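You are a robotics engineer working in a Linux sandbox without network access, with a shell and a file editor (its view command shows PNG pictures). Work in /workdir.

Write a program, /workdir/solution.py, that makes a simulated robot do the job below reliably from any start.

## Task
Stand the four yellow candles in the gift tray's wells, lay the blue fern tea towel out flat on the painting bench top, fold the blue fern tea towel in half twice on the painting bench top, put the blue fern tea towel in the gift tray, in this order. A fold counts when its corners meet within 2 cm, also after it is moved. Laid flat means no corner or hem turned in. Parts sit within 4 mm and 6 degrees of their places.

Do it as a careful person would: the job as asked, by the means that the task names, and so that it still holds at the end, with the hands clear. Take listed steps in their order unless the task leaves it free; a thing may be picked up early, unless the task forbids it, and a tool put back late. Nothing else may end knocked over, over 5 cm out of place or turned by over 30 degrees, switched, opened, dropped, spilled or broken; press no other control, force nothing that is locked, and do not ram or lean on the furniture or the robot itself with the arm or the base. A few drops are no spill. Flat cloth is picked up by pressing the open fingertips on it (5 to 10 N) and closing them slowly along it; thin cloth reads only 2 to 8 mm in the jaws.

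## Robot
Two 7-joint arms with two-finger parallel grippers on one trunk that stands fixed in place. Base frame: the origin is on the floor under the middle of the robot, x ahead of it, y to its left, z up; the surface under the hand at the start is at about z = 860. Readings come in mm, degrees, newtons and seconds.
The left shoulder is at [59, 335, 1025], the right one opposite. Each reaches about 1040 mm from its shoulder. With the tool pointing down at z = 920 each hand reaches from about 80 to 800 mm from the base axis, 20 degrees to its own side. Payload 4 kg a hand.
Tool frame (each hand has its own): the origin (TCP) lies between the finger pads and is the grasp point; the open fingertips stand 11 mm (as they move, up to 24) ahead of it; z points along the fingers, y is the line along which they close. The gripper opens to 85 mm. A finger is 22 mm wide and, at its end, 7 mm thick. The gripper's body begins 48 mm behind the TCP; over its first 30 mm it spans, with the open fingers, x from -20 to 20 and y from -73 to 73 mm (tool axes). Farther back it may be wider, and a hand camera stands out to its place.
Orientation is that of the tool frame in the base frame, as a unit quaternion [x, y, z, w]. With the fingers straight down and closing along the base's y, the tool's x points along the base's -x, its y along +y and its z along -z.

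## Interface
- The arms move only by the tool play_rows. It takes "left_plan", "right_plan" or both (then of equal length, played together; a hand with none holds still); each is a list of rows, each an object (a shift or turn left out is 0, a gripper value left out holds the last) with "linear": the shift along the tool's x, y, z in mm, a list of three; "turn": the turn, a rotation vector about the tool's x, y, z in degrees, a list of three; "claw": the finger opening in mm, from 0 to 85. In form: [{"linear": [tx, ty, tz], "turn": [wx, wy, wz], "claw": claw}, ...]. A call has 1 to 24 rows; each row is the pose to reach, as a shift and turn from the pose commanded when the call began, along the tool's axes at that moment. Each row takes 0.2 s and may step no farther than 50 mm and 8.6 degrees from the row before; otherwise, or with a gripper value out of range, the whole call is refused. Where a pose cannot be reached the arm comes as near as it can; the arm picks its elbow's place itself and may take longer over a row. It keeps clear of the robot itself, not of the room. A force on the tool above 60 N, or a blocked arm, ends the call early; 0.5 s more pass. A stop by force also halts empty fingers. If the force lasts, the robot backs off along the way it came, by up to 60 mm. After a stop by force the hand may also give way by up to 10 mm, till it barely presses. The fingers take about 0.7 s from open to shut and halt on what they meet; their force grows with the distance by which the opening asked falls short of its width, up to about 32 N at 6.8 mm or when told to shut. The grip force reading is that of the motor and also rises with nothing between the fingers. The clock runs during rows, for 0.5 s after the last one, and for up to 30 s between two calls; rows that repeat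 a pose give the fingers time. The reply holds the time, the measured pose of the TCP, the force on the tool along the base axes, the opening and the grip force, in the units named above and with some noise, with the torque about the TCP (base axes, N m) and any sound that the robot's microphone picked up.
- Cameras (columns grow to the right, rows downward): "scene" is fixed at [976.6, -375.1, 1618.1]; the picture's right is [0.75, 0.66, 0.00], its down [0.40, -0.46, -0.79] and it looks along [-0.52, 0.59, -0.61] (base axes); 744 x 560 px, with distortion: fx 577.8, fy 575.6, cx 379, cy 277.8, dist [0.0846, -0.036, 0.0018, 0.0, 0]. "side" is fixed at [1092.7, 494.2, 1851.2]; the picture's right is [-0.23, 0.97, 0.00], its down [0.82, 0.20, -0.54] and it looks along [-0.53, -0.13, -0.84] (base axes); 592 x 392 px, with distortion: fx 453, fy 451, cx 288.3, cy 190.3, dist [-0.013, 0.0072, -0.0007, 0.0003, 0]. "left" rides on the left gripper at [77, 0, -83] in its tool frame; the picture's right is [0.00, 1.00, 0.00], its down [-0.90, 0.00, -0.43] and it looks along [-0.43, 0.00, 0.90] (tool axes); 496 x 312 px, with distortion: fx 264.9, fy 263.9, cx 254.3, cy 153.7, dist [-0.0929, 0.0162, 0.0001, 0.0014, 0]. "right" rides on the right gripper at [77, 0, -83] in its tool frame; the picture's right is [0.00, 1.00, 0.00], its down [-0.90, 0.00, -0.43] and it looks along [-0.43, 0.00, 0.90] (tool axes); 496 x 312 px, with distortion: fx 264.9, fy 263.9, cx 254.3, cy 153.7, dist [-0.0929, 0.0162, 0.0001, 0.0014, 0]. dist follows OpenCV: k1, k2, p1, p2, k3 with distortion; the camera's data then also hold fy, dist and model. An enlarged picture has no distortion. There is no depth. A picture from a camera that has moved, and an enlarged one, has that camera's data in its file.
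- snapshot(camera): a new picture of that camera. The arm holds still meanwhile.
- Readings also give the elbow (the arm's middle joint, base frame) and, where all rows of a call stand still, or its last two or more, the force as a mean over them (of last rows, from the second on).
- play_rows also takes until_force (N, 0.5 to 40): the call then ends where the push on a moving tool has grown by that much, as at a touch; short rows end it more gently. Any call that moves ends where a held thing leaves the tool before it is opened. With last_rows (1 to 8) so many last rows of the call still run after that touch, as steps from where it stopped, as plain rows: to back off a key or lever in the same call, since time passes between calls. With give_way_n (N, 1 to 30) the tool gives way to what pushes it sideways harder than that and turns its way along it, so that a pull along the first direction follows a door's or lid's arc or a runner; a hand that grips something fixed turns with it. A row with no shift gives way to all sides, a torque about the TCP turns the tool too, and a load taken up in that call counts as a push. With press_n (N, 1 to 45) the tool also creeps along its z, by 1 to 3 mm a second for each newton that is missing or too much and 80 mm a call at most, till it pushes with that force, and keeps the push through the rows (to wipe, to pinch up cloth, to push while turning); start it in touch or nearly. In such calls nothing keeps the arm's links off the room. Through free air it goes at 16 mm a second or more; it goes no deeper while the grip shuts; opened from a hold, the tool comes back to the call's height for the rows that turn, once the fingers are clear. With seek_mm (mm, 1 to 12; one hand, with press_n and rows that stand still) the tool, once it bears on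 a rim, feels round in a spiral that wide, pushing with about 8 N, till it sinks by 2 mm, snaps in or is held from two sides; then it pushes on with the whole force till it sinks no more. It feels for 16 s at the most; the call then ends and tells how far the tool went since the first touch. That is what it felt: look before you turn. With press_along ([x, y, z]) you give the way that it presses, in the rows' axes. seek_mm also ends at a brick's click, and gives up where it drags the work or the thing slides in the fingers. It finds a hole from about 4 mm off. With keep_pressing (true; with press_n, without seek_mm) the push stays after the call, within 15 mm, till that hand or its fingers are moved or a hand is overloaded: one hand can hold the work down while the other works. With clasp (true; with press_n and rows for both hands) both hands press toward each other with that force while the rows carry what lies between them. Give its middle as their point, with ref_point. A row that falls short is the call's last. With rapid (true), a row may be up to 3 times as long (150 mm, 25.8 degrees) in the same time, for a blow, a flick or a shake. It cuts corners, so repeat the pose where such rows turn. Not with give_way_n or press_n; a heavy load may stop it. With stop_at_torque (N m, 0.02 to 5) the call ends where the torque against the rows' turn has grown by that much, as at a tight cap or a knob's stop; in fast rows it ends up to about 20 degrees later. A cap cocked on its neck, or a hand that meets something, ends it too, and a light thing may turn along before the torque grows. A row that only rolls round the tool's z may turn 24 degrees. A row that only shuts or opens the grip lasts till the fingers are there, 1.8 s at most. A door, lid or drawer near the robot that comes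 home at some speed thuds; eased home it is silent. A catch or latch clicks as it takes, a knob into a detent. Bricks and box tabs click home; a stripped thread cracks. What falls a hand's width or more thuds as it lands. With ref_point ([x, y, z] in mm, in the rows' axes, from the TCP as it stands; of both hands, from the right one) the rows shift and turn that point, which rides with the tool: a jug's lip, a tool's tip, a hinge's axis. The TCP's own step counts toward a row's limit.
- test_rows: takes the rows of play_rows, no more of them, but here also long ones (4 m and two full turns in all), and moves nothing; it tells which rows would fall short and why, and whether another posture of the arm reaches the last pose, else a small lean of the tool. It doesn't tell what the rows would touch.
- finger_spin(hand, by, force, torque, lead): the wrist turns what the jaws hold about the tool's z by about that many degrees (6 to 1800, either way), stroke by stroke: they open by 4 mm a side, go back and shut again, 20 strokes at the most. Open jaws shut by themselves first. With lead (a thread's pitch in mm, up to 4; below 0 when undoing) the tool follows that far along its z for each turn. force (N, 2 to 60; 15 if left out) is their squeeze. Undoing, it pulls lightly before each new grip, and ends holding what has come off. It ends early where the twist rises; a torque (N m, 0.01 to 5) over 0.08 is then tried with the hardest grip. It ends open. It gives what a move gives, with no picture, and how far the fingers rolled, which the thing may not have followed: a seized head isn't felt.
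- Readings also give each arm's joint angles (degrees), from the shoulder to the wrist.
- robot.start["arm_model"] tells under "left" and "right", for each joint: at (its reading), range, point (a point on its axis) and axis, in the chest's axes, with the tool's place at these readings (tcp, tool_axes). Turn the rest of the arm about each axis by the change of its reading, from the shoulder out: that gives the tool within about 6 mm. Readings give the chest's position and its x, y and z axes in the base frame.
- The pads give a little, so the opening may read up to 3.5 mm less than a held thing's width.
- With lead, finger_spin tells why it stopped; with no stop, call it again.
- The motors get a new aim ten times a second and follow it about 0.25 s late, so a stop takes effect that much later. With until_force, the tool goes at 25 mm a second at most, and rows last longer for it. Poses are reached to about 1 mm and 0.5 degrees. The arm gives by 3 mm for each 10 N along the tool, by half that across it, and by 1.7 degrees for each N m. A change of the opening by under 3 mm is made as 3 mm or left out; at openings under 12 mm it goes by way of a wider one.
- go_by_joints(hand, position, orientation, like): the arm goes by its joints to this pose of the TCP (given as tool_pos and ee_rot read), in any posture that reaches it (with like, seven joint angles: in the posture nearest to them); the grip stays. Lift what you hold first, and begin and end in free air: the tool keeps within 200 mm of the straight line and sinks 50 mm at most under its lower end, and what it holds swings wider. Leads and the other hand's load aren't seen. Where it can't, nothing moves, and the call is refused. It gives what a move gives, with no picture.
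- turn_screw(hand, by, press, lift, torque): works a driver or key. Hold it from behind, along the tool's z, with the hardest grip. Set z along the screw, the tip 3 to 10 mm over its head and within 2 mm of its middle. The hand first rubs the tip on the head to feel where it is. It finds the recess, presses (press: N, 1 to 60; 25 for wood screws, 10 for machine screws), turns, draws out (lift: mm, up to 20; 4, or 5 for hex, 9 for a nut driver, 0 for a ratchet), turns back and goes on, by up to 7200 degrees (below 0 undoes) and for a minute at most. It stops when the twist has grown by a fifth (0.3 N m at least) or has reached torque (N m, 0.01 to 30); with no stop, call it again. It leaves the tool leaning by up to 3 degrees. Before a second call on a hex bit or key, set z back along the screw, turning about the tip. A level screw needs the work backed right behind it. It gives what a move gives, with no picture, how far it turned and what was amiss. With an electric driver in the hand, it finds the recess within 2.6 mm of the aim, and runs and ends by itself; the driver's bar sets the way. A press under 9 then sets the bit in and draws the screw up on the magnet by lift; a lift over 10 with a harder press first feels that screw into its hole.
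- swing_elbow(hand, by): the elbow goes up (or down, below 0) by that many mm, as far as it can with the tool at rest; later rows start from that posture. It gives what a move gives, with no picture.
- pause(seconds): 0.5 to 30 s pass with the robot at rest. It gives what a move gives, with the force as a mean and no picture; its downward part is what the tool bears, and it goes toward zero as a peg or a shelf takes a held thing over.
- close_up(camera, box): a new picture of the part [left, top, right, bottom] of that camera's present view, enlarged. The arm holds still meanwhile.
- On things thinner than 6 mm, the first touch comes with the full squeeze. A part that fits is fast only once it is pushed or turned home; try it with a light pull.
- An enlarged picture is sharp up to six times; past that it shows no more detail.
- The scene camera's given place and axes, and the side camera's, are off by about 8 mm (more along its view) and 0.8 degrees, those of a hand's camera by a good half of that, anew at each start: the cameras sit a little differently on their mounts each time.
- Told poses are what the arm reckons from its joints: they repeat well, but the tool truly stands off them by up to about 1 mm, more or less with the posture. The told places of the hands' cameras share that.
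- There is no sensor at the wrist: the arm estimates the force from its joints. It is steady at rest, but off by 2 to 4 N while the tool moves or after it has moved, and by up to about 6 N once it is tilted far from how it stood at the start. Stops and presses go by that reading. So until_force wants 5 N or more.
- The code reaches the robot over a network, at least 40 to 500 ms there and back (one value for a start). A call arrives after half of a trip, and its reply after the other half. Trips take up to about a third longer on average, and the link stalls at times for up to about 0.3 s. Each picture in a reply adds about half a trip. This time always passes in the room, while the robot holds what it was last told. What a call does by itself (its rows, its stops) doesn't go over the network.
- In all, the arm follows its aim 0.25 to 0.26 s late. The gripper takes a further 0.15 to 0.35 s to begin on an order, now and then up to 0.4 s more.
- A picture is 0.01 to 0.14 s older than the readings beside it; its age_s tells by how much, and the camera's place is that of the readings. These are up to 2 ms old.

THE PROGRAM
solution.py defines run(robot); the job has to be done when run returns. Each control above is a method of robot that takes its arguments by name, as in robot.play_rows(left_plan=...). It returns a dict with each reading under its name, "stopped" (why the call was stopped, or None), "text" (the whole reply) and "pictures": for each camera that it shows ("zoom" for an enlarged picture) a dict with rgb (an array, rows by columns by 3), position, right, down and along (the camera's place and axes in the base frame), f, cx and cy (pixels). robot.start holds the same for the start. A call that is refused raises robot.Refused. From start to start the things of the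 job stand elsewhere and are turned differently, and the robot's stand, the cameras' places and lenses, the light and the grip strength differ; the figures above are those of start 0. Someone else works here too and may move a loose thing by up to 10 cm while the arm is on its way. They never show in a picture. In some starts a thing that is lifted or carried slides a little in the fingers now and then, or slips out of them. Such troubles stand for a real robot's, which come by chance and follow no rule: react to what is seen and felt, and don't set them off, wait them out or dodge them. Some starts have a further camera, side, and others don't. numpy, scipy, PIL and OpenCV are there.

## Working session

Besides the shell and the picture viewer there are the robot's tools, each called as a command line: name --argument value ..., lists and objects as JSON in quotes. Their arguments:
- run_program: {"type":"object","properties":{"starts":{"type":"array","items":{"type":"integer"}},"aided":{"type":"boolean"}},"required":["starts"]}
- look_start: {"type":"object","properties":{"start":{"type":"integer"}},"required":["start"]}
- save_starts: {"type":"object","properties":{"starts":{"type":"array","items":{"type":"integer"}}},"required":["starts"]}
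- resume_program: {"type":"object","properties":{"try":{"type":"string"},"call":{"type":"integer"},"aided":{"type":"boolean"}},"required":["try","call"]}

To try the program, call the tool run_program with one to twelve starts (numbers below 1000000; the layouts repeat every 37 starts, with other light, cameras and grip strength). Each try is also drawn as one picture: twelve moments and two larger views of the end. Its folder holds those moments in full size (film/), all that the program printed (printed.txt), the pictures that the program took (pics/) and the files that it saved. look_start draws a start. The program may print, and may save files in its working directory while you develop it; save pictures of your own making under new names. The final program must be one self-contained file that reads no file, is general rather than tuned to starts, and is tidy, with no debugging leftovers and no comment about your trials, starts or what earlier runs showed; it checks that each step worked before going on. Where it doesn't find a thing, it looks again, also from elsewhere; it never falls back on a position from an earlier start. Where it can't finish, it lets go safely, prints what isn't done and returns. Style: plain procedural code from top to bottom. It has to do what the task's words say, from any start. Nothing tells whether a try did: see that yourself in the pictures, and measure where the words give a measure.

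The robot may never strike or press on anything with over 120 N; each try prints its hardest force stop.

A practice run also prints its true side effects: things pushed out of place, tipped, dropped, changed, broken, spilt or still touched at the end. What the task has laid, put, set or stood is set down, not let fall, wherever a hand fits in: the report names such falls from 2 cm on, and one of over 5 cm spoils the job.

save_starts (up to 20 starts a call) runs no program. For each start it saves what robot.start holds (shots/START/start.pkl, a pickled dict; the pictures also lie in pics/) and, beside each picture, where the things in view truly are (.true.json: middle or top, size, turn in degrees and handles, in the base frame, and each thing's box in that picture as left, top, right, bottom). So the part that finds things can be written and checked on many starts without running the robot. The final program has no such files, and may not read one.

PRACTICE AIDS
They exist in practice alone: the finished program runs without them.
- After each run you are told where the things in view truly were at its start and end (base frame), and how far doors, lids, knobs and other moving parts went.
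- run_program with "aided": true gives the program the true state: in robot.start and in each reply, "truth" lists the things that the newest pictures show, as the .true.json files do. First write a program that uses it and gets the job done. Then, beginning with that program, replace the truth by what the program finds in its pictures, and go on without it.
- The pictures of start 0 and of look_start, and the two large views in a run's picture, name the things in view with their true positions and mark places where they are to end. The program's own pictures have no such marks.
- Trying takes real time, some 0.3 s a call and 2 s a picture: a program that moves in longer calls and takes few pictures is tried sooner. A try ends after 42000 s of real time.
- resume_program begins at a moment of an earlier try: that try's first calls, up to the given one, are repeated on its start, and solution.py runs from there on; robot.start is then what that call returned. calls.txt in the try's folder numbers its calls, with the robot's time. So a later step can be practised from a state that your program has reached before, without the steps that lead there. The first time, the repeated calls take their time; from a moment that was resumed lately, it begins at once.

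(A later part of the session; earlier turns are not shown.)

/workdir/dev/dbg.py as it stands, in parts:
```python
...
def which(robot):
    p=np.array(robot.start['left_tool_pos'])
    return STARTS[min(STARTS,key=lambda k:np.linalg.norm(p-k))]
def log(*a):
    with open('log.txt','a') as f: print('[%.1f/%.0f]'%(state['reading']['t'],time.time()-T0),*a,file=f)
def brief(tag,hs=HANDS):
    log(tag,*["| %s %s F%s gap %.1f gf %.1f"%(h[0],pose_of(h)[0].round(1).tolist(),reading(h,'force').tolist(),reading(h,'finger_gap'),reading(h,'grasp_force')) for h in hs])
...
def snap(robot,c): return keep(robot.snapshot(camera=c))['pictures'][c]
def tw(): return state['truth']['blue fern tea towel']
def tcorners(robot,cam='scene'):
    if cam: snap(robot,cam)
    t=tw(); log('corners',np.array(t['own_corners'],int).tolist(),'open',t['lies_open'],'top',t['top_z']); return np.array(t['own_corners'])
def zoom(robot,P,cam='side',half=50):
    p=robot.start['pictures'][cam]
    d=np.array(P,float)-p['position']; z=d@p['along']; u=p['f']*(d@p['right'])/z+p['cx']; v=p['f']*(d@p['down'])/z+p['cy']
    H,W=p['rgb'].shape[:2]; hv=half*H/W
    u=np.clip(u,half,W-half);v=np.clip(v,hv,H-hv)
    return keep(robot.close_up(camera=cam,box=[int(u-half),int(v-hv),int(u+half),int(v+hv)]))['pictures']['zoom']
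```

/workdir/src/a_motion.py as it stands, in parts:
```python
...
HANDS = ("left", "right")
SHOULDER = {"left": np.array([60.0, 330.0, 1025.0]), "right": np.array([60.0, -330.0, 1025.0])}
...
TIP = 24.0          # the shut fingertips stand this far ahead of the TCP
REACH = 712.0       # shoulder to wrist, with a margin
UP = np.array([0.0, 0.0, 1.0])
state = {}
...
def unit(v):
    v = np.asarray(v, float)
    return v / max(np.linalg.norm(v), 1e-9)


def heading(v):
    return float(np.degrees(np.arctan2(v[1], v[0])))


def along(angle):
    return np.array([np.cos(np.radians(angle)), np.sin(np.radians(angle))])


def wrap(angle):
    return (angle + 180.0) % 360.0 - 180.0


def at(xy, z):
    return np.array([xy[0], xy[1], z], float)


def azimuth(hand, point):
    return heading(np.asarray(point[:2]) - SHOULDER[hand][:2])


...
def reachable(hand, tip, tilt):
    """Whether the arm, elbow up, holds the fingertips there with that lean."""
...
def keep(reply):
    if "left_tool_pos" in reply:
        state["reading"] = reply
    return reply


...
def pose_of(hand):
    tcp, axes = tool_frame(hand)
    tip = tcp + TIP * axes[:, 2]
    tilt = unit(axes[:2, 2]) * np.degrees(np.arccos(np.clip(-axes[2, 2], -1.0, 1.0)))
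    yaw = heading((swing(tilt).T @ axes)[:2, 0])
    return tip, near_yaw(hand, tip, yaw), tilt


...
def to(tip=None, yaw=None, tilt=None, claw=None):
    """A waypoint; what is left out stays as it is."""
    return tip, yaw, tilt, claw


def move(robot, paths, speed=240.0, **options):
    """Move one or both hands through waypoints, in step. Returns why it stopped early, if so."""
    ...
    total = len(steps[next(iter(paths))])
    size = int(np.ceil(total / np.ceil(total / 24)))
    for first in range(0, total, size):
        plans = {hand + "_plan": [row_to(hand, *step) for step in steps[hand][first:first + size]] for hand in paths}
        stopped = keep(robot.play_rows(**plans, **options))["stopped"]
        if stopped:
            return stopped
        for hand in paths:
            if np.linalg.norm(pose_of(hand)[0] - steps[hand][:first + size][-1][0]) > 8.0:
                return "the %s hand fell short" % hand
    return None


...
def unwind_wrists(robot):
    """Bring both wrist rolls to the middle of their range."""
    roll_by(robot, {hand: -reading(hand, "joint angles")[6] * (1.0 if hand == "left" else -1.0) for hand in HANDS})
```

View /workdir/view/a.png

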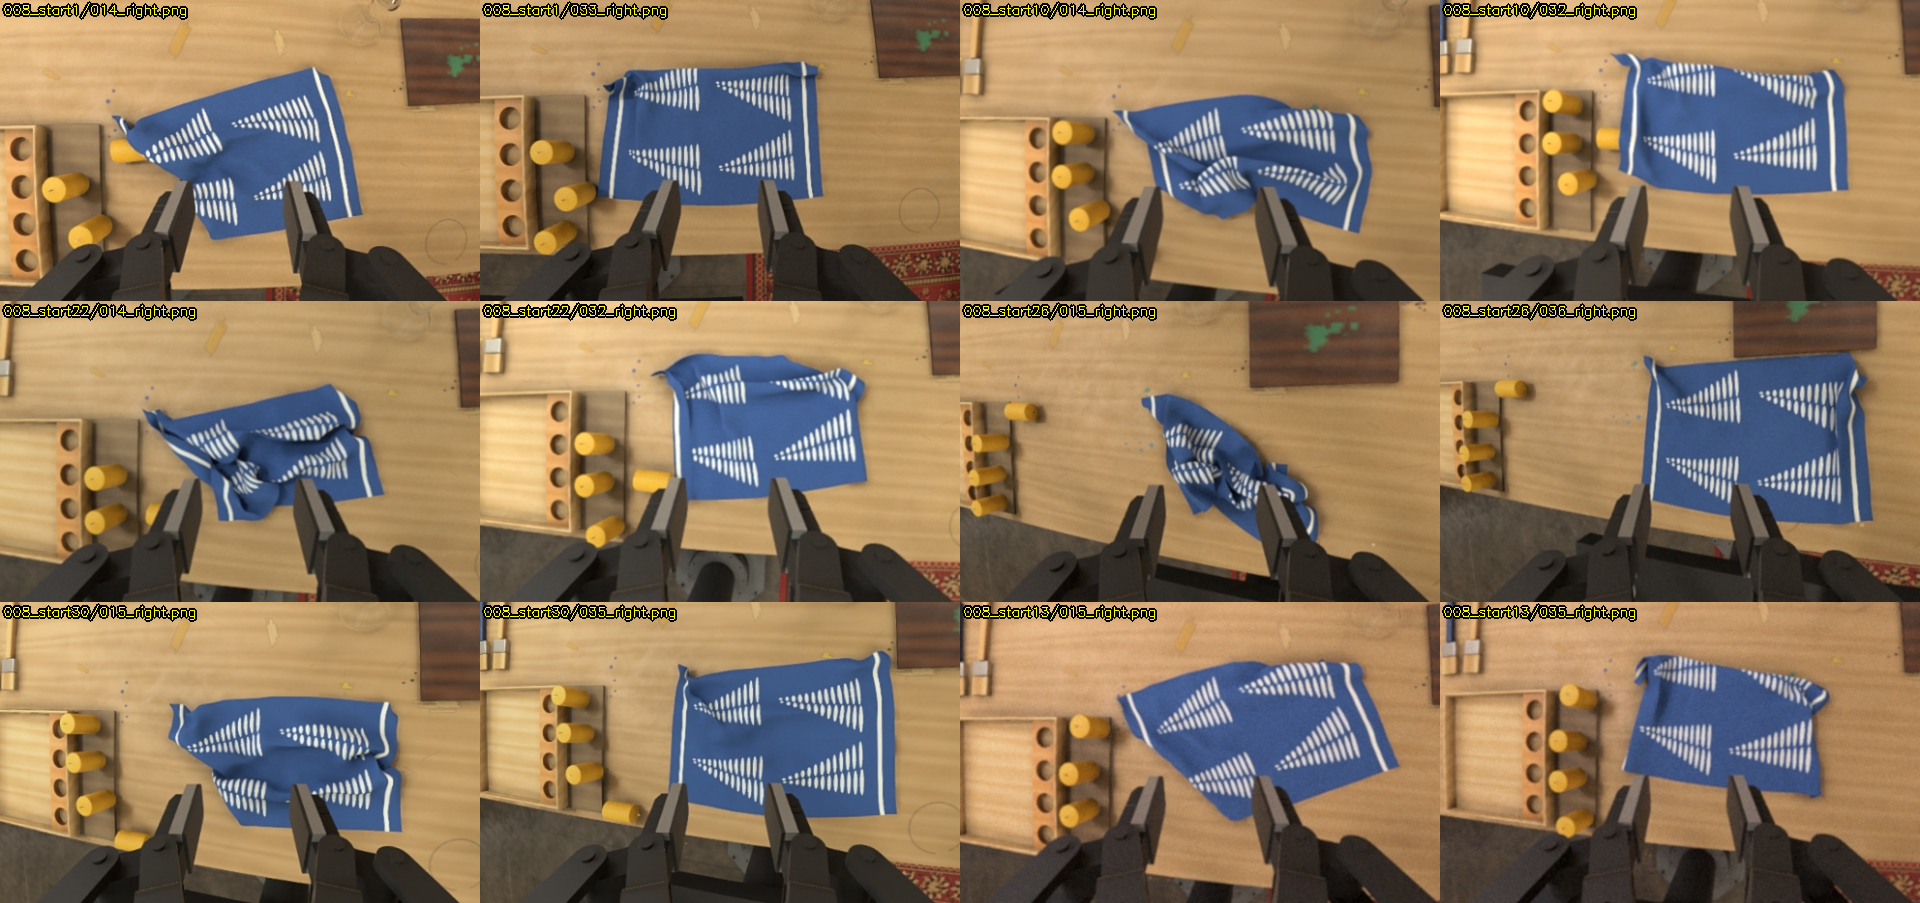

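```bash
cd /workdir
python3 - <<'E'
s=open('/workdir/src/a_motion.py').read()
s=s.replace("[-1][0]) > 8.0","[-1][0]) > 16.0").replace("REACH = 712.0","REACH = 716.0")
open('/workdir/src/a_motion.py','w').write(s)
E
cat > dev/e6.py <<'E'
ZT=860.
def lean_for(hand,xy,yaw,z=15):
    sg=1 if abs(wrap(yaw-azimuth(hand,xy)))<90 else -1
    for lean in range(0,46,2):
        if reachable(hand,at(xy,ZT+z),sg*lean*along(yaw)): return sg*lean
    return 45*sg
def good_yaw(hand,xy,line):
    return line if abs(wrap(line-azimuth(hand,xy)))<=90 else line+180
def place(xy,yaw,lean,z):
    s=np.sign(lean)*min(abs(lean)/8,1)
    return to(at(xy+along(yaw)*8*s*np.cos(np.radians(lean)),ZT+z+11*np.sin(np.radians(abs(lean)))),yaw,lean*along(yaw))
def claw(w,c): return w[:3]+(c,)
def pinch(robot,tg,gap,press=7):
    log('pinch',{h:(t[0].round().tolist(),round(t[1]),t[2]) for h,t in tg.items()},gap)
    w=move(robot,{h:[claw(place(*t,80),gap),place(*t,15),place(*t,3)] for h,t in tg.items()})
    keep(robot.play_rows(**{h+'_plan':[{},{},{},{'claw':0}] for h in tg},press_n=press))
    brief('pinched',list(tg))
def unpinch(robot,hs,gap,press=6):
    if press: keep(robot.play_rows(**{h+'_plan':[{},{},{},{'claw':gap}] for h in hs},press_n=press))
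    else: keep(robot.play_rows(**{h+'_plan':[{'claw':gap},{}] for h in hs}))
    brief('opened',list(hs))
def run(robot):
    keep(robot.start); s=which(robot)
    b=np.array(state['truth']['painting bench top_top']['top'][:2])
    k=[11,13,17,21,24,31,32,34].index(s); var=k%4
    unwind_wrists(robot)
    Q=np.array(tw()['own_corners']); c=np.array(tw()['centre'])
    yc=np.clip(0,b[1]-600,b[1]-320); xe=b[0]-430
    park=lambda h: to([330,SHOULDER[h][1]*1.3,1100],0,0)
    def look(x=170):
        hs={h:[to(pose_of(h)[0]+[0,0,70])] for h in HANDS if pose_of(h)[0][2]<950}
        hs.setdefault('right',[to()]).append(to([xe+x,yc,1150],0,25*along(azimuth('right',[xe+x,yc])),85))
        hs.setdefault('left',[to()]).append(park('left'))
        move(robot,hs); return tcorners(robot,'right')[:,:2]
    move(robot,{'left':park('left')})
    d=unit(c[:2]-Q[2,:2]); g=Q[2,:2]+d*24; yaw=good_yaw('right',g,heading(d))
    pinch(robot,{'right':(g,yaw,lean_for('right',g,yaw))},36)
    e=np.array([xe+230,yc+170])
    move(robot,{'right':[to(at(g,ZT+70)),place(e,45,lean_for('right',e,45),60),place(e,45,lean_for('right',e,45),3)]})
    unpinch(robot,['right'],55)
    for rep in range(2):
        Q=look(); c=np.array(tw()['centre'])
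        if rep and tw()['lies_open']>0.93: break
        tg={}
        for h,i in (('left',2),('right',1)):
            d=unit(c[:2]-Q[i]); g=Q[i]+d*22; yaw=good_yaw(h,g,heading(d)); 
            if abs(lean_for(h,g,yaw))>16: yaw=0
            tg[h]=(g,yaw,lean_for(h,g,yaw))
        pinch(robot,tg,(26,34)[k//4])
        Y={h:(0 if tg[h][1]==0 else sg*40) for h,sg in (('left',1),('right',-1))}
        def both(x,w,z): return {h:to([x,yc+sg*w/2,z],Y[h],0) for h,sg in (('left',1),('right',-1))}
        def seq(*ps): return {h:[p[h] for p in ps] for h in HANDS}
        w=move(robot,seq({h:to(at(tg[h][0],ZT+70)) for h in HANDS},both(xe+100,320,ZT+260))); brief('up %s'%w)
        for W in (335,345,355):
            w=move(robot,seq(both(xe+100,W,ZT+260),both(xe+100,W,ZT+260))); brief('W %s'%W)
        W=345
        fin=lambda z:{h:place(np.array([xe+265,yc+sg*W/2]),Y[h],lean_for(h,[xe+265,yc+sg*W/2],Y[h]),z) for h,sg in (('left',1),('right',-1))}
        w=move(robot,seq(both(xe-40,W,ZT+280),both(xe-40,W,ZT+110),both(xe+30,W,ZT+60),fin(35),fin(3)),speed=200); brief('laid %s'%w)
        tcorners(robot)
        unpinch(robot,HANDS,60)
    Q=look() if rep and tw()['lies_open']<=0.93 else Q
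    log('FOLD1 var',var)
    ex=unit((Q[1]+Q[2]-Q[0]-Q[3])); ey=np.array([-ex[1],ex[0]]); a0=heading(ex)
    tg={};fin={}
    for h,i,j,sg in (('left',2,3,1),('right',1,0,-1)):
        if var in(0,1): dx,dy,yaw,gap=12,22,a0,30
        elif var==2: dx,dy,yaw,gap=16,16,a0+45*sg,30
        else: dx,dy,yaw,gap=6,16,a0-90*sg,36
        g=Q[i]-ex*dx-sg*ey*dy; tg[h]=(g,yaw,lean_for(h,g,yaw))
        e=Q[j]+ex*dx-sg*ey*dy+(ex*18 if var==3 else 0)
        fin[h]=(e,yaw+90*sg if var==2 else yaw,55 if var==0 else 0)
    pinch(robot,tg,gap)
    for h in HANDS: snap(robot,h)
    P={h:[] for h in HANDS}
    for h in HANDS:
        g,y0,l0=tg[h]; e,y1,l1=fin[h]
        for t,z in ((0.08,45),(0.3,90),(0.55,100),(0.8,70),(1,25),(1,4)):
            P[h].append(place(g+(e-g)*t,y0+(y1-y0)*t,l0+(l1-l0)*t,z))
    move(robot,P,speed=150); brief('folded'); tcorners(robot,None); zoom(robot,[xe+60,yc+150,880],'side',55); tcorners(robot,None)
    unpinch(robot,HANDS,45,(0,5)[k//4] if var else 0)
    Q=look(100)
    log('FOLD2 var',k%2)
    A=(Q[0]+Q[1])/2; B=(Q[2]+Q[3])/2; ey=unit(B-A); ex=np.array([ey[1],-ey[0]]); a0=heading(ey)
    if k%2==0: g=A+ex*55+ey*12; e=B+ex*55-ey*12; yaw=a0; gap=36; l0,l1=30,-20
    else: g=A+ex*55+ey*8; e=B+ex*55-ey*26; yaw=a0-90; gap=40; l0=l1=0
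    pinch(robot,{'right':(g,yaw,l0)},gap); snap(robot,'right')
    P=[place(g+(e-g)*t,yaw,l0+(l1-l0)*t,z) for t,z in ((0.06,50),(0.25,120),(0.5,150),(0.75,110),(1,30),(1,8))]
    move(robot,{'right':P[:3]},speed=180); zoom(robot,[xe+60,yc,940],'side',70); tcorners(robot,None)
    move(robot,{'right':P[3:]},speed=150); zoom(robot,[xe+60,yc+150,880],'side',55); tcorners(robot,None)
    unpinch(robot,['right'],50,(0,5)[k//4])
    Q=look(100)
E
cat src/a_motion.py dev/dbg.py dev/e6.py > solution.py; python3 -c "import solution"
```

```text
(no output)
```

run_program --starts '[11,13,17,21,24,31,32,34]' --aided true

```text
start 11: the program ran to its end; ended at 114 s after 49 calls; force stops 0; side effects: none; picture: runs/009_start11/film.png
truly, at the start (base frame, mm): beeswax votive middle [372.0, 247.0, 898.0], turned -161.0 degrees; beeswax votive middle [471.0, 216.0, 898.0], turned 8.0 degrees; beeswax votive middle [527.0, 245.0, 898.0], turned -90.0 degrees; beeswax votive middle [604.0, 261.0, 898.0], turned -19.0 degrees; blue fern tea towel middle [477.0, -299.0, 876.0], its own corners [[419.0, -406.0, 866.0], [500.0, -359.0, 861.0], [611.0, -290.0, 881.0], [441.0, -179.0, 861.0]], 34% lying open; painting bench top top [790.0, 300.0, 860.0], turned -90.0 degrees; gift tray top [495.0, 447.0, 872.0], turned -90.0 degrees; gift tray middle [495.0, 420.0, 881.0], turned -90.0 degrees
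truly, at the end (base frame, mm): beeswax votive middle [372.0, 247.0, 898.0], turned -161.0 degrees; beeswax votive middle [471.0, 216.0, 898.0], turned 8.0 degrees; beeswax votive middle [527.0, 245.0, 898.0], turned -90.0 degrees; beeswax votive middle [604.0, 261.0, 898.0], turned -19.0 degrees; blue fern tea towel middle [508.0, 141.0, 873.0], its own corners [[598.0, 66.0, 861.0], [531.0, 152.0, 861.0], [634.0, 208.0, 861.0], [410.0, 175.0, 875.0]], 26% lying open; painting bench top top [790.0, 300.0, 860.0], turned -90.0 degrees; gift tray top [495.0, 447.0, 872.0], turned -90.0 degrees; gift tray middle [495.0, 420.0, 881.0], turned -90.0 degrees; gift parts board middle [495.0, 380.0, 864.0], turned -90.0 degrees
truly, parts that move: painting bench top far right drawer slides from 0 (shut) to 601 (open) mm: 0 at the start, 0 to 0 on the way, 0 at the end; painting bench bottom far right drawer slides from 0 (shut) to 601 (open) mm: 0 at the start, 0 to 0 on the way, 0 at the end; painting bench top right drawer slides from 0 (shut) to 601 (open) mm: 0 at the start, 0 to 0 on the way, 0 at the end; painting bench bottom right drawer slides from 0 (shut) to 601 (open) mm: 0 at the start, 0 to 0 on the way, 0 at the end; painting bench top left drawer slides from 0 (shut) to 601 (open) mm: 0 at the start, 0 to 0 on the way, 0 at the end

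start 13: the program ran to its end; ended at 105 s after 49 calls; force stops 0; side effects: none; picture: runs/009_start13/film.png
truly, at the start (base frame, mm): beeswax votive middle [439.0, 132.0, 898.0], turned -32.0 degrees; beeswax votive middle [512.0, 145.0, 898.0], turned -90.0 degrees; beeswax votive middle [577.0, 145.0, 898.0], turned -90.0 degrees; beeswax votive middle [655.0, 118.0, 898.0], turned 36.0 degrees; blue fern tea towel middle [542.0, -433.0, 876.0], its own corners [[451.0, -536.0, 861.0], [580.0, -509.0, 861.0], [700.0, -405.0, 873.0], [531.0, -373.0, 862.0]], 34% lying open; painting bench top top [840.0, 200.0, 860.0], turned -90.0 degrees; gift tray top [545.0, 347.0, 872.0], turned -90.0 degrees; gift parts board middle [545.0, 280.0, 864.0], turned -90.0 degrees; gift tray middle [545.0, 320.0, 881.0], turned -90.0 degrees
truly, at the end (base frame, mm): beeswax votive middle [439.0, 132.0, 898.0], turned -32.0 degrees; beeswax votive middle [512.0, 145.0, 898.0], turned -90.0 degrees; beeswax votive middle [577.0, 145.0, 898.0], turned -90.0 degrees; beeswax votive middle [656.0, 133.0, 898.0], turned 33.0 degrees; blue fern tea towel middle [579.0, 70.0, 874.0], its own corners [[559.0, -61.0, 863.0], [600.0, 46.0, 861.0], [603.0, 88.0, 881.0], [565.0, 39.0, 877.0]], 26% lying open; painting bench top top [840.0, 200.0, 860.0], turned -90.0 degrees; gift tray top [545.0, 347.0, 872.0], turned -90.0 degrees; gift tray middle [545.0, 320.0, 881.0], turned -90.0 degrees; gift parts board middle [545.0, 280.0, 864.0], turned -90.0 degrees
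truly, parts that move: painting bench top far right drawer slides from 0 (shut) to 601 (open) mm: 0 at the start, 0 to 0 on the way, 0 at the end; painting bench bottom far right drawer slides from 0 (shut) to 601 (open) mm: 0 at the start, 0 to 0 on the way, 0 at the end; painting bench top right drawer slides from 0 (shut) to 601 (open) mm: 0 at the start, 0 to 0 on the way, 0 at the end; painting bench bottom right drawer slides from 0 (shut) to 601 (open) mm: 0 at the start, 0 to 0 on the way, 0 at the end; painting bench top left drawer slides from 0 (shut) to 601 (open) mm: 0 at the start, 0 to 0 on the way, 0 at the end

start 17: the program ran to its end; ended at 122 s after 49 calls; force stops 0; side effects: none; picture: runs/009_start17/film.png
truly, at the start (base frame, mm): beeswax votive middle [397.0, 245.0, 898.0], turned -90.0 degrees; beeswax votive middle [462.0, 245.0, 898.0], turned -90.0 degrees; beeswax votive middle [527.0, 245.0, 898.0], turned -90.0 degrees; beeswax votive middle [619.0, 235.0, 898.0], turned -69.0 degrees; blue fern tea towel middle [480.0, -288.0, 878.0], its own corners [[382.0, -388.0, 863.0], [506.0, -340.0, 861.0], [607.0, -287.0, 866.0], [476.0, -215.0, 861.0]], 28% lying open; painting bench top top [790.0, 300.0, 860.0], turned -90.0 degrees; gift tray top [495.0, 447.0, 872.0], turned -90.0 degrees; gift parts board middle [495.0, 380.0, 864.0], turned -90.0 degrees; gift tray middle [495.0, 420.0, 881.0], turned -90.0 degrees
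truly, at the end (base frame, mm): beeswax votive middle [397.0, 245.0, 898.0], turned -90.0 degrees; beeswax votive middle [462.0, 245.0, 898.0], turned -90.0 degrees; beeswax votive middle [527.0, 245.0, 898.0], turned -90.0 degrees; beeswax votive middle [619.0, 235.0, 898.0], turned -69.0 degrees; blue fern tea towel middle [511.0, -281.0, 876.0], its own corners [[461.0, -381.0, 861.0], [611.0, -338.0, 869.0], [601.0, -304.0, 863.0], [484.0, -208.0, 861.0]], 28% lying open; painting bench top top [790.0, 300.0, 860.0], turned -90.0 degrees; gift tray top [495.0, 447.0, 872.0], turned -90.0 degrees; gift tray middle [495.0, 420.0, 881.0], turned -90.0 degrees; gift parts board middle [495.0, 380.0, 864.0], turned -90.0 degrees
truly, parts that move: painting bench top far right drawer slides from 0 (shut) to 601 (open) mm: 0 at the start, 0 to 0 on the way, 0 at the end; painting bench bottom far right drawer slides from 0 (shut) to 601 (open) mm: 0 at the start, 0 to 0 on the way, 0 at the end; painting bench top right drawer slides from 0 (shut) to 601 (open) mm: 0 at the start, 0 to 0 on the way, 0 at the end; painting bench bottom right drawer slides from 0 (shut) to 601 (open) mm: 0 at the start, 0 to 0 on the way, 0 at the end; painting bench top left drawer slides from 0 (shut) to 601 (open) mm: 0 at the start, 0 to 0 on the way, 0 at the end

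start 21: the program ran to its end; ended at 117 s after 49 calls; force stops 0; side effects: none; picture: runs/009_start21/film.png
truly, at the start (base frame, mm): beeswax votive middle [379.0, 348.0, 898.0], turned -177.0 degrees; beeswax votive middle [463.0, 345.0, 898.0], turned -90.0 degrees; beeswax votive middle [527.0, 345.0, 898.0], turned -90.0 degrees; beeswax votive middle [603.0, 342.0, 898.0], turned -123.0 degrees; blue fern tea towel middle [482.0, -242.0, 879.0], its own corners [[366.0, -335.0, 863.0], [508.0, -308.0, 861.0], [597.0, -256.0, 861.0], [414.0, -185.0, 861.0]], 30% lying open; painting bench top top [790.0, 400.0, 860.0], turned -90.0 degrees; gift tray top [495.0, 547.0, 872.0], turned -90.0 degrees; gift parts board middle [495.0, 480.0, 864.0], turned -90.0 degrees; gift tray middle [495.0, 520.0, 881.0], turned -90.0 degrees; glass muller middle [780.0, -100.0, 910.0], turned 90.0 degrees
truly, at the end (base frame, mm): beeswax votive middle [379.0, 348.0, 898.0], turned -177.0 degrees; beeswax votive middle [463.0, 345.0, 898.0], turned -90.0 degrees; beeswax votive middle [527.0, 345.0, 898.0], turned -90.0 degrees; beeswax votive middle [603.0, 342.0, 898.0], turned -123.0 degrees; blue fern tea towel middle [542.0, -231.0, 876.0], its own corners [[484.0, -357.0, 862.0], [588.0, -261.0, 867.0], [553.0, -304.0, 861.0], [589.0, -105.0, 861.0]], 30% lying open; painting bench top top [790.0, 400.0, 860.0], turned -90.0 degrees; gift tray top [495.0, 547.0, 872.0], turned -90.0 degrees; gift tray middle [495.0, 520.0, 881.0], turned -90.0 degrees; gift parts board middle [495.0, 480.0, 864.0], turned -90.0 degrees; glass muller middle [780.0, -100.0, 910.0], turned 90.0 degrees
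truly, parts that move: painting bench top far right drawer slides from 0 (shut) to 601 (open) mm: 0 at the start, 0 to 0 on the way, 0 at the end; painting bench bottom far right drawer slides from 0 (shut) to 601 (open) mm: 0 at the start, 0 to 0 on the way, 0 at the end; painting bench top right drawer slides from 0 (shut) to 601 (open) mm: 0 at the start, 0 to 0 on the way, 0 at the end; painting bench bottom right drawer slides from 0 (shut) to 601 (open) mm: 0 at the start, 0 to 0 on the way, 0 at the end

start 24: the program ran to its end; ended at 127 s after 50 calls; force stops 1, the hardest at 78 N; side effects: none; picture: runs/009_start24/film.png
truly, at the start (base frame, mm): beeswax votive middle [448.0, 195.0, 898.0], turned -90.0 degrees; beeswax votive middle [513.0, 195.0, 898.0], turned -90.0 degrees; beeswax votive middle [573.0, 186.0, 898.0], turned 26.0 degrees; beeswax votive middle [642.0, 195.0, 898.0], turned -90.0 degrees; blue fern tea towel middle [544.0, -331.0, 876.0], its own corners [[481.0, -452.0, 866.0], [566.0, -389.0, 861.0], [671.0, -320.0, 867.0], [471.0, -259.0, 867.0]], 31% lying open; painting bench top top [840.0, 250.0, 860.0], turned -90.0 degrees; gift tray top [545.0, 397.0, 872.0], turned -90.0 degrees
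truly, at the end (base frame, mm): beeswax votive middle [448.0, 195.0, 898.0], turned -90.0 degrees; beeswax votive middle [513.0, 195.0, 898.0], turned -90.0 degrees; beeswax votive middle [594.0, 206.0, 898.0], turned 28.0 degrees; beeswax votive middle [642.0, 195.0, 898.0], turned -90.0 degrees; blue fern tea towel middle [552.0, -249.0, 869.0], its own corners [[550.0, -228.0, 871.0], [538.0, -323.0, 876.0], [484.0, -311.0, 863.0], [412.0, -241.0, 861.0]], 34% lying open; painting bench top top [840.0, 250.0, 860.0], turned -90.0 degrees; gift tray top [545.0, 397.0, 872.0], turned -90.0 degrees; glass muller middle [830.0, -250.0, 910.0], turned 90.0 degrees; wooden palette middle [780.0, -430.0, 862.0], turned -86.0 degrees
truly, parts that move: painting bench top far right drawer slides from 0 (shut) to 601 (open) mm: 0 at the start, 0 to 0 on the way, 0 at the end; painting bench bottom far right drawer slides from 0 (shut) to 601 (open) mm: 0 at the start, 0 to 0 on the way, 0 at the end; painting bench top right drawer slides from 0 (shut) to 601 (open) mm: 0 at the start, 0 to 0 on the way, 0 at the end; painting bench bottom right drawer slides from 0 (shut) to 601 (open) mm: 0 at the start, 0 to 0 on the way, 0 at the end; painting bench top left drawer slides from 0 (shut) to 601 (open) mm: 0 at the start, 0 to 0 on the way, 0 at the end

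start 31: the program ran to its end; ended at 75 s after 38 calls; force stops 0; side effects: none; picture: runs/009_start31/film.png
truly, at the start (base frame, mm): beeswax votive middle [347.0, 595.0, 898.0], turned -90.0 degrees; beeswax votive middle [419.0, 561.0, 898.0], turned -78.0 degrees; beeswax votive middle [477.0, 595.0, 898.0], turned -90.0 degrees; beeswax votive middle [620.0, 603.0, 877.0], turned -89.0 degrees; blue fern tea towel middle [435.0, 48.0, 881.0], its own corners [[327.0, -41.0, 861.0], [464.0, 10.0, 861.0], [540.0, 64.0, 934.0], [337.0, 95.0, 861.0]], 27% lying open; painting bench top top [740.0, 650.0, 860.0], turned -90.0 degrees; gift tray top [445.0, 797.0, 872.0], turned -90.0 degrees; gift parts board middle [445.0, 730.0, 864.0], turned -90.0 degrees; gift tray middle [445.0, 770.0, 881.0], turned -90.0 degrees; wooden palette middle [680.0, -30.0, 862.0], turned -86.0 degrees; glass muller middle [730.0, 150.0, 910.0], turned 90.0 degrees
truly, at the end (base frame, mm): beeswax votive middle [347.0, 595.0, 898.0], turned -90.0 degrees; beeswax votive middle [419.0, 561.0, 898.0], turned -78.0 degrees; beeswax votive middle [477.0, 595.0, 898.0], turned -90.0 degrees; beeswax votive middle [620.0, 603.0, 877.0], turned -89.0 degrees; blue fern tea towel middle [390.0, 133.0, 866.0], its own corners [[350.0, 224.0, 875.0], [372.0, 227.0, 863.0], [365.0, 208.0, 864.0], [349.0, 208.0, 861.0]], 24% lying open; painting bench top top [740.0, 650.0, 860.0], turned -90.0 degrees; gift tray top [445.0, 797.0, 872.0], turned -90.0 degrees; gift parts board middle [445.0, 730.0, 864.0], turned -90.0 degrees; wooden palette middle [680.0, -30.0, 862.0], turned -86.0 degrees; gift tray middle [445.0, 770.0, 881.0], turned -90.0 degrees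; glass muller middle [730.0, 150.0, 910.0], turned 90.0 degrees
truly, parts that move: painting bench top far right drawer slides from 0 (shut) to 601 (open) mm: 0 at the start, 0 to 0 on the way, 0 at the end; painting bench bottom far right drawer slides from 0 (shut) to 601 (open) mm: 0 at the start, 0 to 0 on the way, 0 at the end; painting bench top right drawer slides from 0 (shut) to 601 (open) mm: 0 at the start, 0 to 0 on the way, 0 at the end; painting bench bottom right drawer slides from 0 (shut) to 601 (open) mm: 0 at the start, 0 to 0 on the way, 0 at the end

start 32: the program ran to its end; ended at 116 s after 49 calls; force stops 0; side effects: none; picture: runs/009_start32/film.png
truly, at the start (base frame, mm): beeswax votive middle [421.0, 309.0, 898.0], turned 58.0 degrees; beeswax votive middle [513.0, 295.0, 898.0], turned -90.0 degrees; beeswax votive middle [577.0, 295.0, 898.0], turned -90.0 degrees; beeswax votive middle [642.0, 295.0, 898.0], turned -90.0 degrees; blue fern tea towel middle [538.0, -281.0, 877.0], its own corners [[464.0, -372.0, 863.0], [582.0, -339.0, 861.0], [641.0, -303.0, 870.0], [527.0, -194.0, 864.0]], 24% lying open; painting bench top top [840.0, 350.0, 860.0], turned -90.0 degrees; gift tray top [545.0, 497.0, 872.0], turned -90.0 degrees; gift parts board middle [545.0, 430.0, 864.0], turned -90.0 degrees; gift tray middle [545.0, 470.0, 881.0], turned -90.0 degrees; glass muller middle [830.0, -150.0, 910.0], turned 90.0 degrees
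truly, at the end (base frame, mm): beeswax votive middle [421.0, 309.0, 898.0], turned 58.0 degrees; beeswax votive middle [513.0, 295.0, 898.0], turned -90.0 degrees; beeswax votive middle [577.0, 295.0, 898.0], turned -90.0 degrees; beeswax votive middle [642.0, 295.0, 898.0], turned -90.0 degrees; blue fern tea towel middle [539.0, -283.0, 875.0], its own corners [[457.0, -382.0, 873.0], [588.0, -343.0, 861.0], [626.0, -319.0, 861.0], [537.0, -198.0, 861.0]], 27% lying open; painting bench top top [840.0, 350.0, 860.0], turned -90.0 degrees; gift tray top [545.0, 497.0, 872.0], turned -90.0 degrees; gift tray middle [545.0, 470.0, 881.0], turned -90.0 degrees; gift parts board middle [545.0, 430.0, 864.0], turned -90.0 degrees
truly, parts that move: painting bench top far right drawer slides from 0 (shut) to 601 (open) mm: 0 at the start, 0 to 0 on the way, 0 at the end; painting bench bottom far right drawer slides from 0 (shut) to 601 (open) mm: 0 at the start, 0 to 0 on the way, 0 at the end; painting bench top right drawer slides from 0 (shut) to 601 (open) mm: 0 at the start, 0 to 0 on the way, 0 at the end; painting bench bottom right drawer slides from 0 (shut) to 601 (open) mm: 0 at the start, 0 to 0 on the way, 0 at the end; brush spinner crank turns from 0 (shut) to 360 (open) degrees: -0 at the start, -0 to -0 on the way, -0 at the end

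start 34: the program ran to its end; ended at 95 s after 49 calls; force stops 0; side effects: none; picture: runs/009_start34/film.png
truly, at the start (base frame, mm): beeswax votive middle [447.0, 195.0, 898.0], turned -90.0 degrees; beeswax votive middle [512.0, 195.0, 898.0], turned -90.0 degrees; beeswax votive middle [577.0, 195.0, 898.0], turned -90.0 degrees; beeswax votive middle [629.0, 169.0, 898.0], turned 72.0 degrees; blue fern tea towel middle [542.0, -368.0, 878.0], its own corners [[464.0, -474.0, 861.0], [569.0, -424.0, 861.0], [673.0, -362.0, 861.0], [469.0, -266.0, 861.0]], 32% lying open; painting bench top top [840.0, 250.0, 860.0], turned -90.0 degrees; gift tray top [545.0, 397.0, 872.0], turned -90.0 degrees; gift parts board middle [545.0, 330.0, 864.0], turned -90.0 degrees; gift tray middle [545.0, 370.0, 881.0], turned -90.0 degrees
truly, at the end (base frame, mm): beeswax votive middle [447.0, 195.0, 898.0], turned -90.0 degrees; beeswax votive middle [512.0, 195.0, 898.0], turned -90.0 degrees; beeswax votive middle [577.0, 195.0, 898.0], turned -90.0 degrees; beeswax votive middle [629.0, 169.0, 898.0], turned 72.0 degrees; blue fern tea towel middle [512.0, 85.0, 875.0], its own corners [[571.0, 69.0, 861.0], [559.0, 106.0, 861.0], [665.0, 110.0, 875.0], [436.0, 130.0, 876.0]], 21% lying open; painting bench top top [840.0, 250.0, 860.0], turned -90.0 degrees; gift tray top [545.0, 397.0, 872.0], turned -90.0 degrees; gift parts board middle [545.0, 330.0, 864.0], turned -90.0 degrees; gift tray middle [545.0, 370.0, 881.0], turned -90.0 degrees; rinsing jar middle [990.0, 30.0, 910.0], turned 90.0 degrees; glass muller middle [830.0, -250.0, 910.0], turned 90.0 degrees; wide priming brush middle [811.0, 450.0, 866.0], turned -92.0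 degrees; open wax polish tin middle [1040.0, 160.0, 871.0], turned 90.0 degrees; open blue paint tin middle [1040.0, 270.0, 871.0], turned 90.0 degrees; blue handled flat brush middle [811.0, 521.0, 866.0], turned -87.0 degrees
truly, parts that move: painting bench top far right drawer slides from 0 (shut) to 601 (open) mm: 0 at the start, 0 to 0 on the way, 0 at the end; painting bench bottom far right drawer slides from 0 (shut) to 601 (open) mm: 0 at the start, 0 to 0 on the way, 0 at the end; painting bench top right drawer slides from 0 (shut) to 601 (open) mm: 0 at the start, 0 to 0 on the way, 0 at the end; painting bench bottom right drawer slides from 0 (shut) to 601 (open) mm: 0 at the start, 0 to 0 on the way, 0 at the end; painting bench top left drawer slides from 0 (shut) to 601 (open) mm: 0 at the start, 0 to 0 on the way, 0 at the end
```

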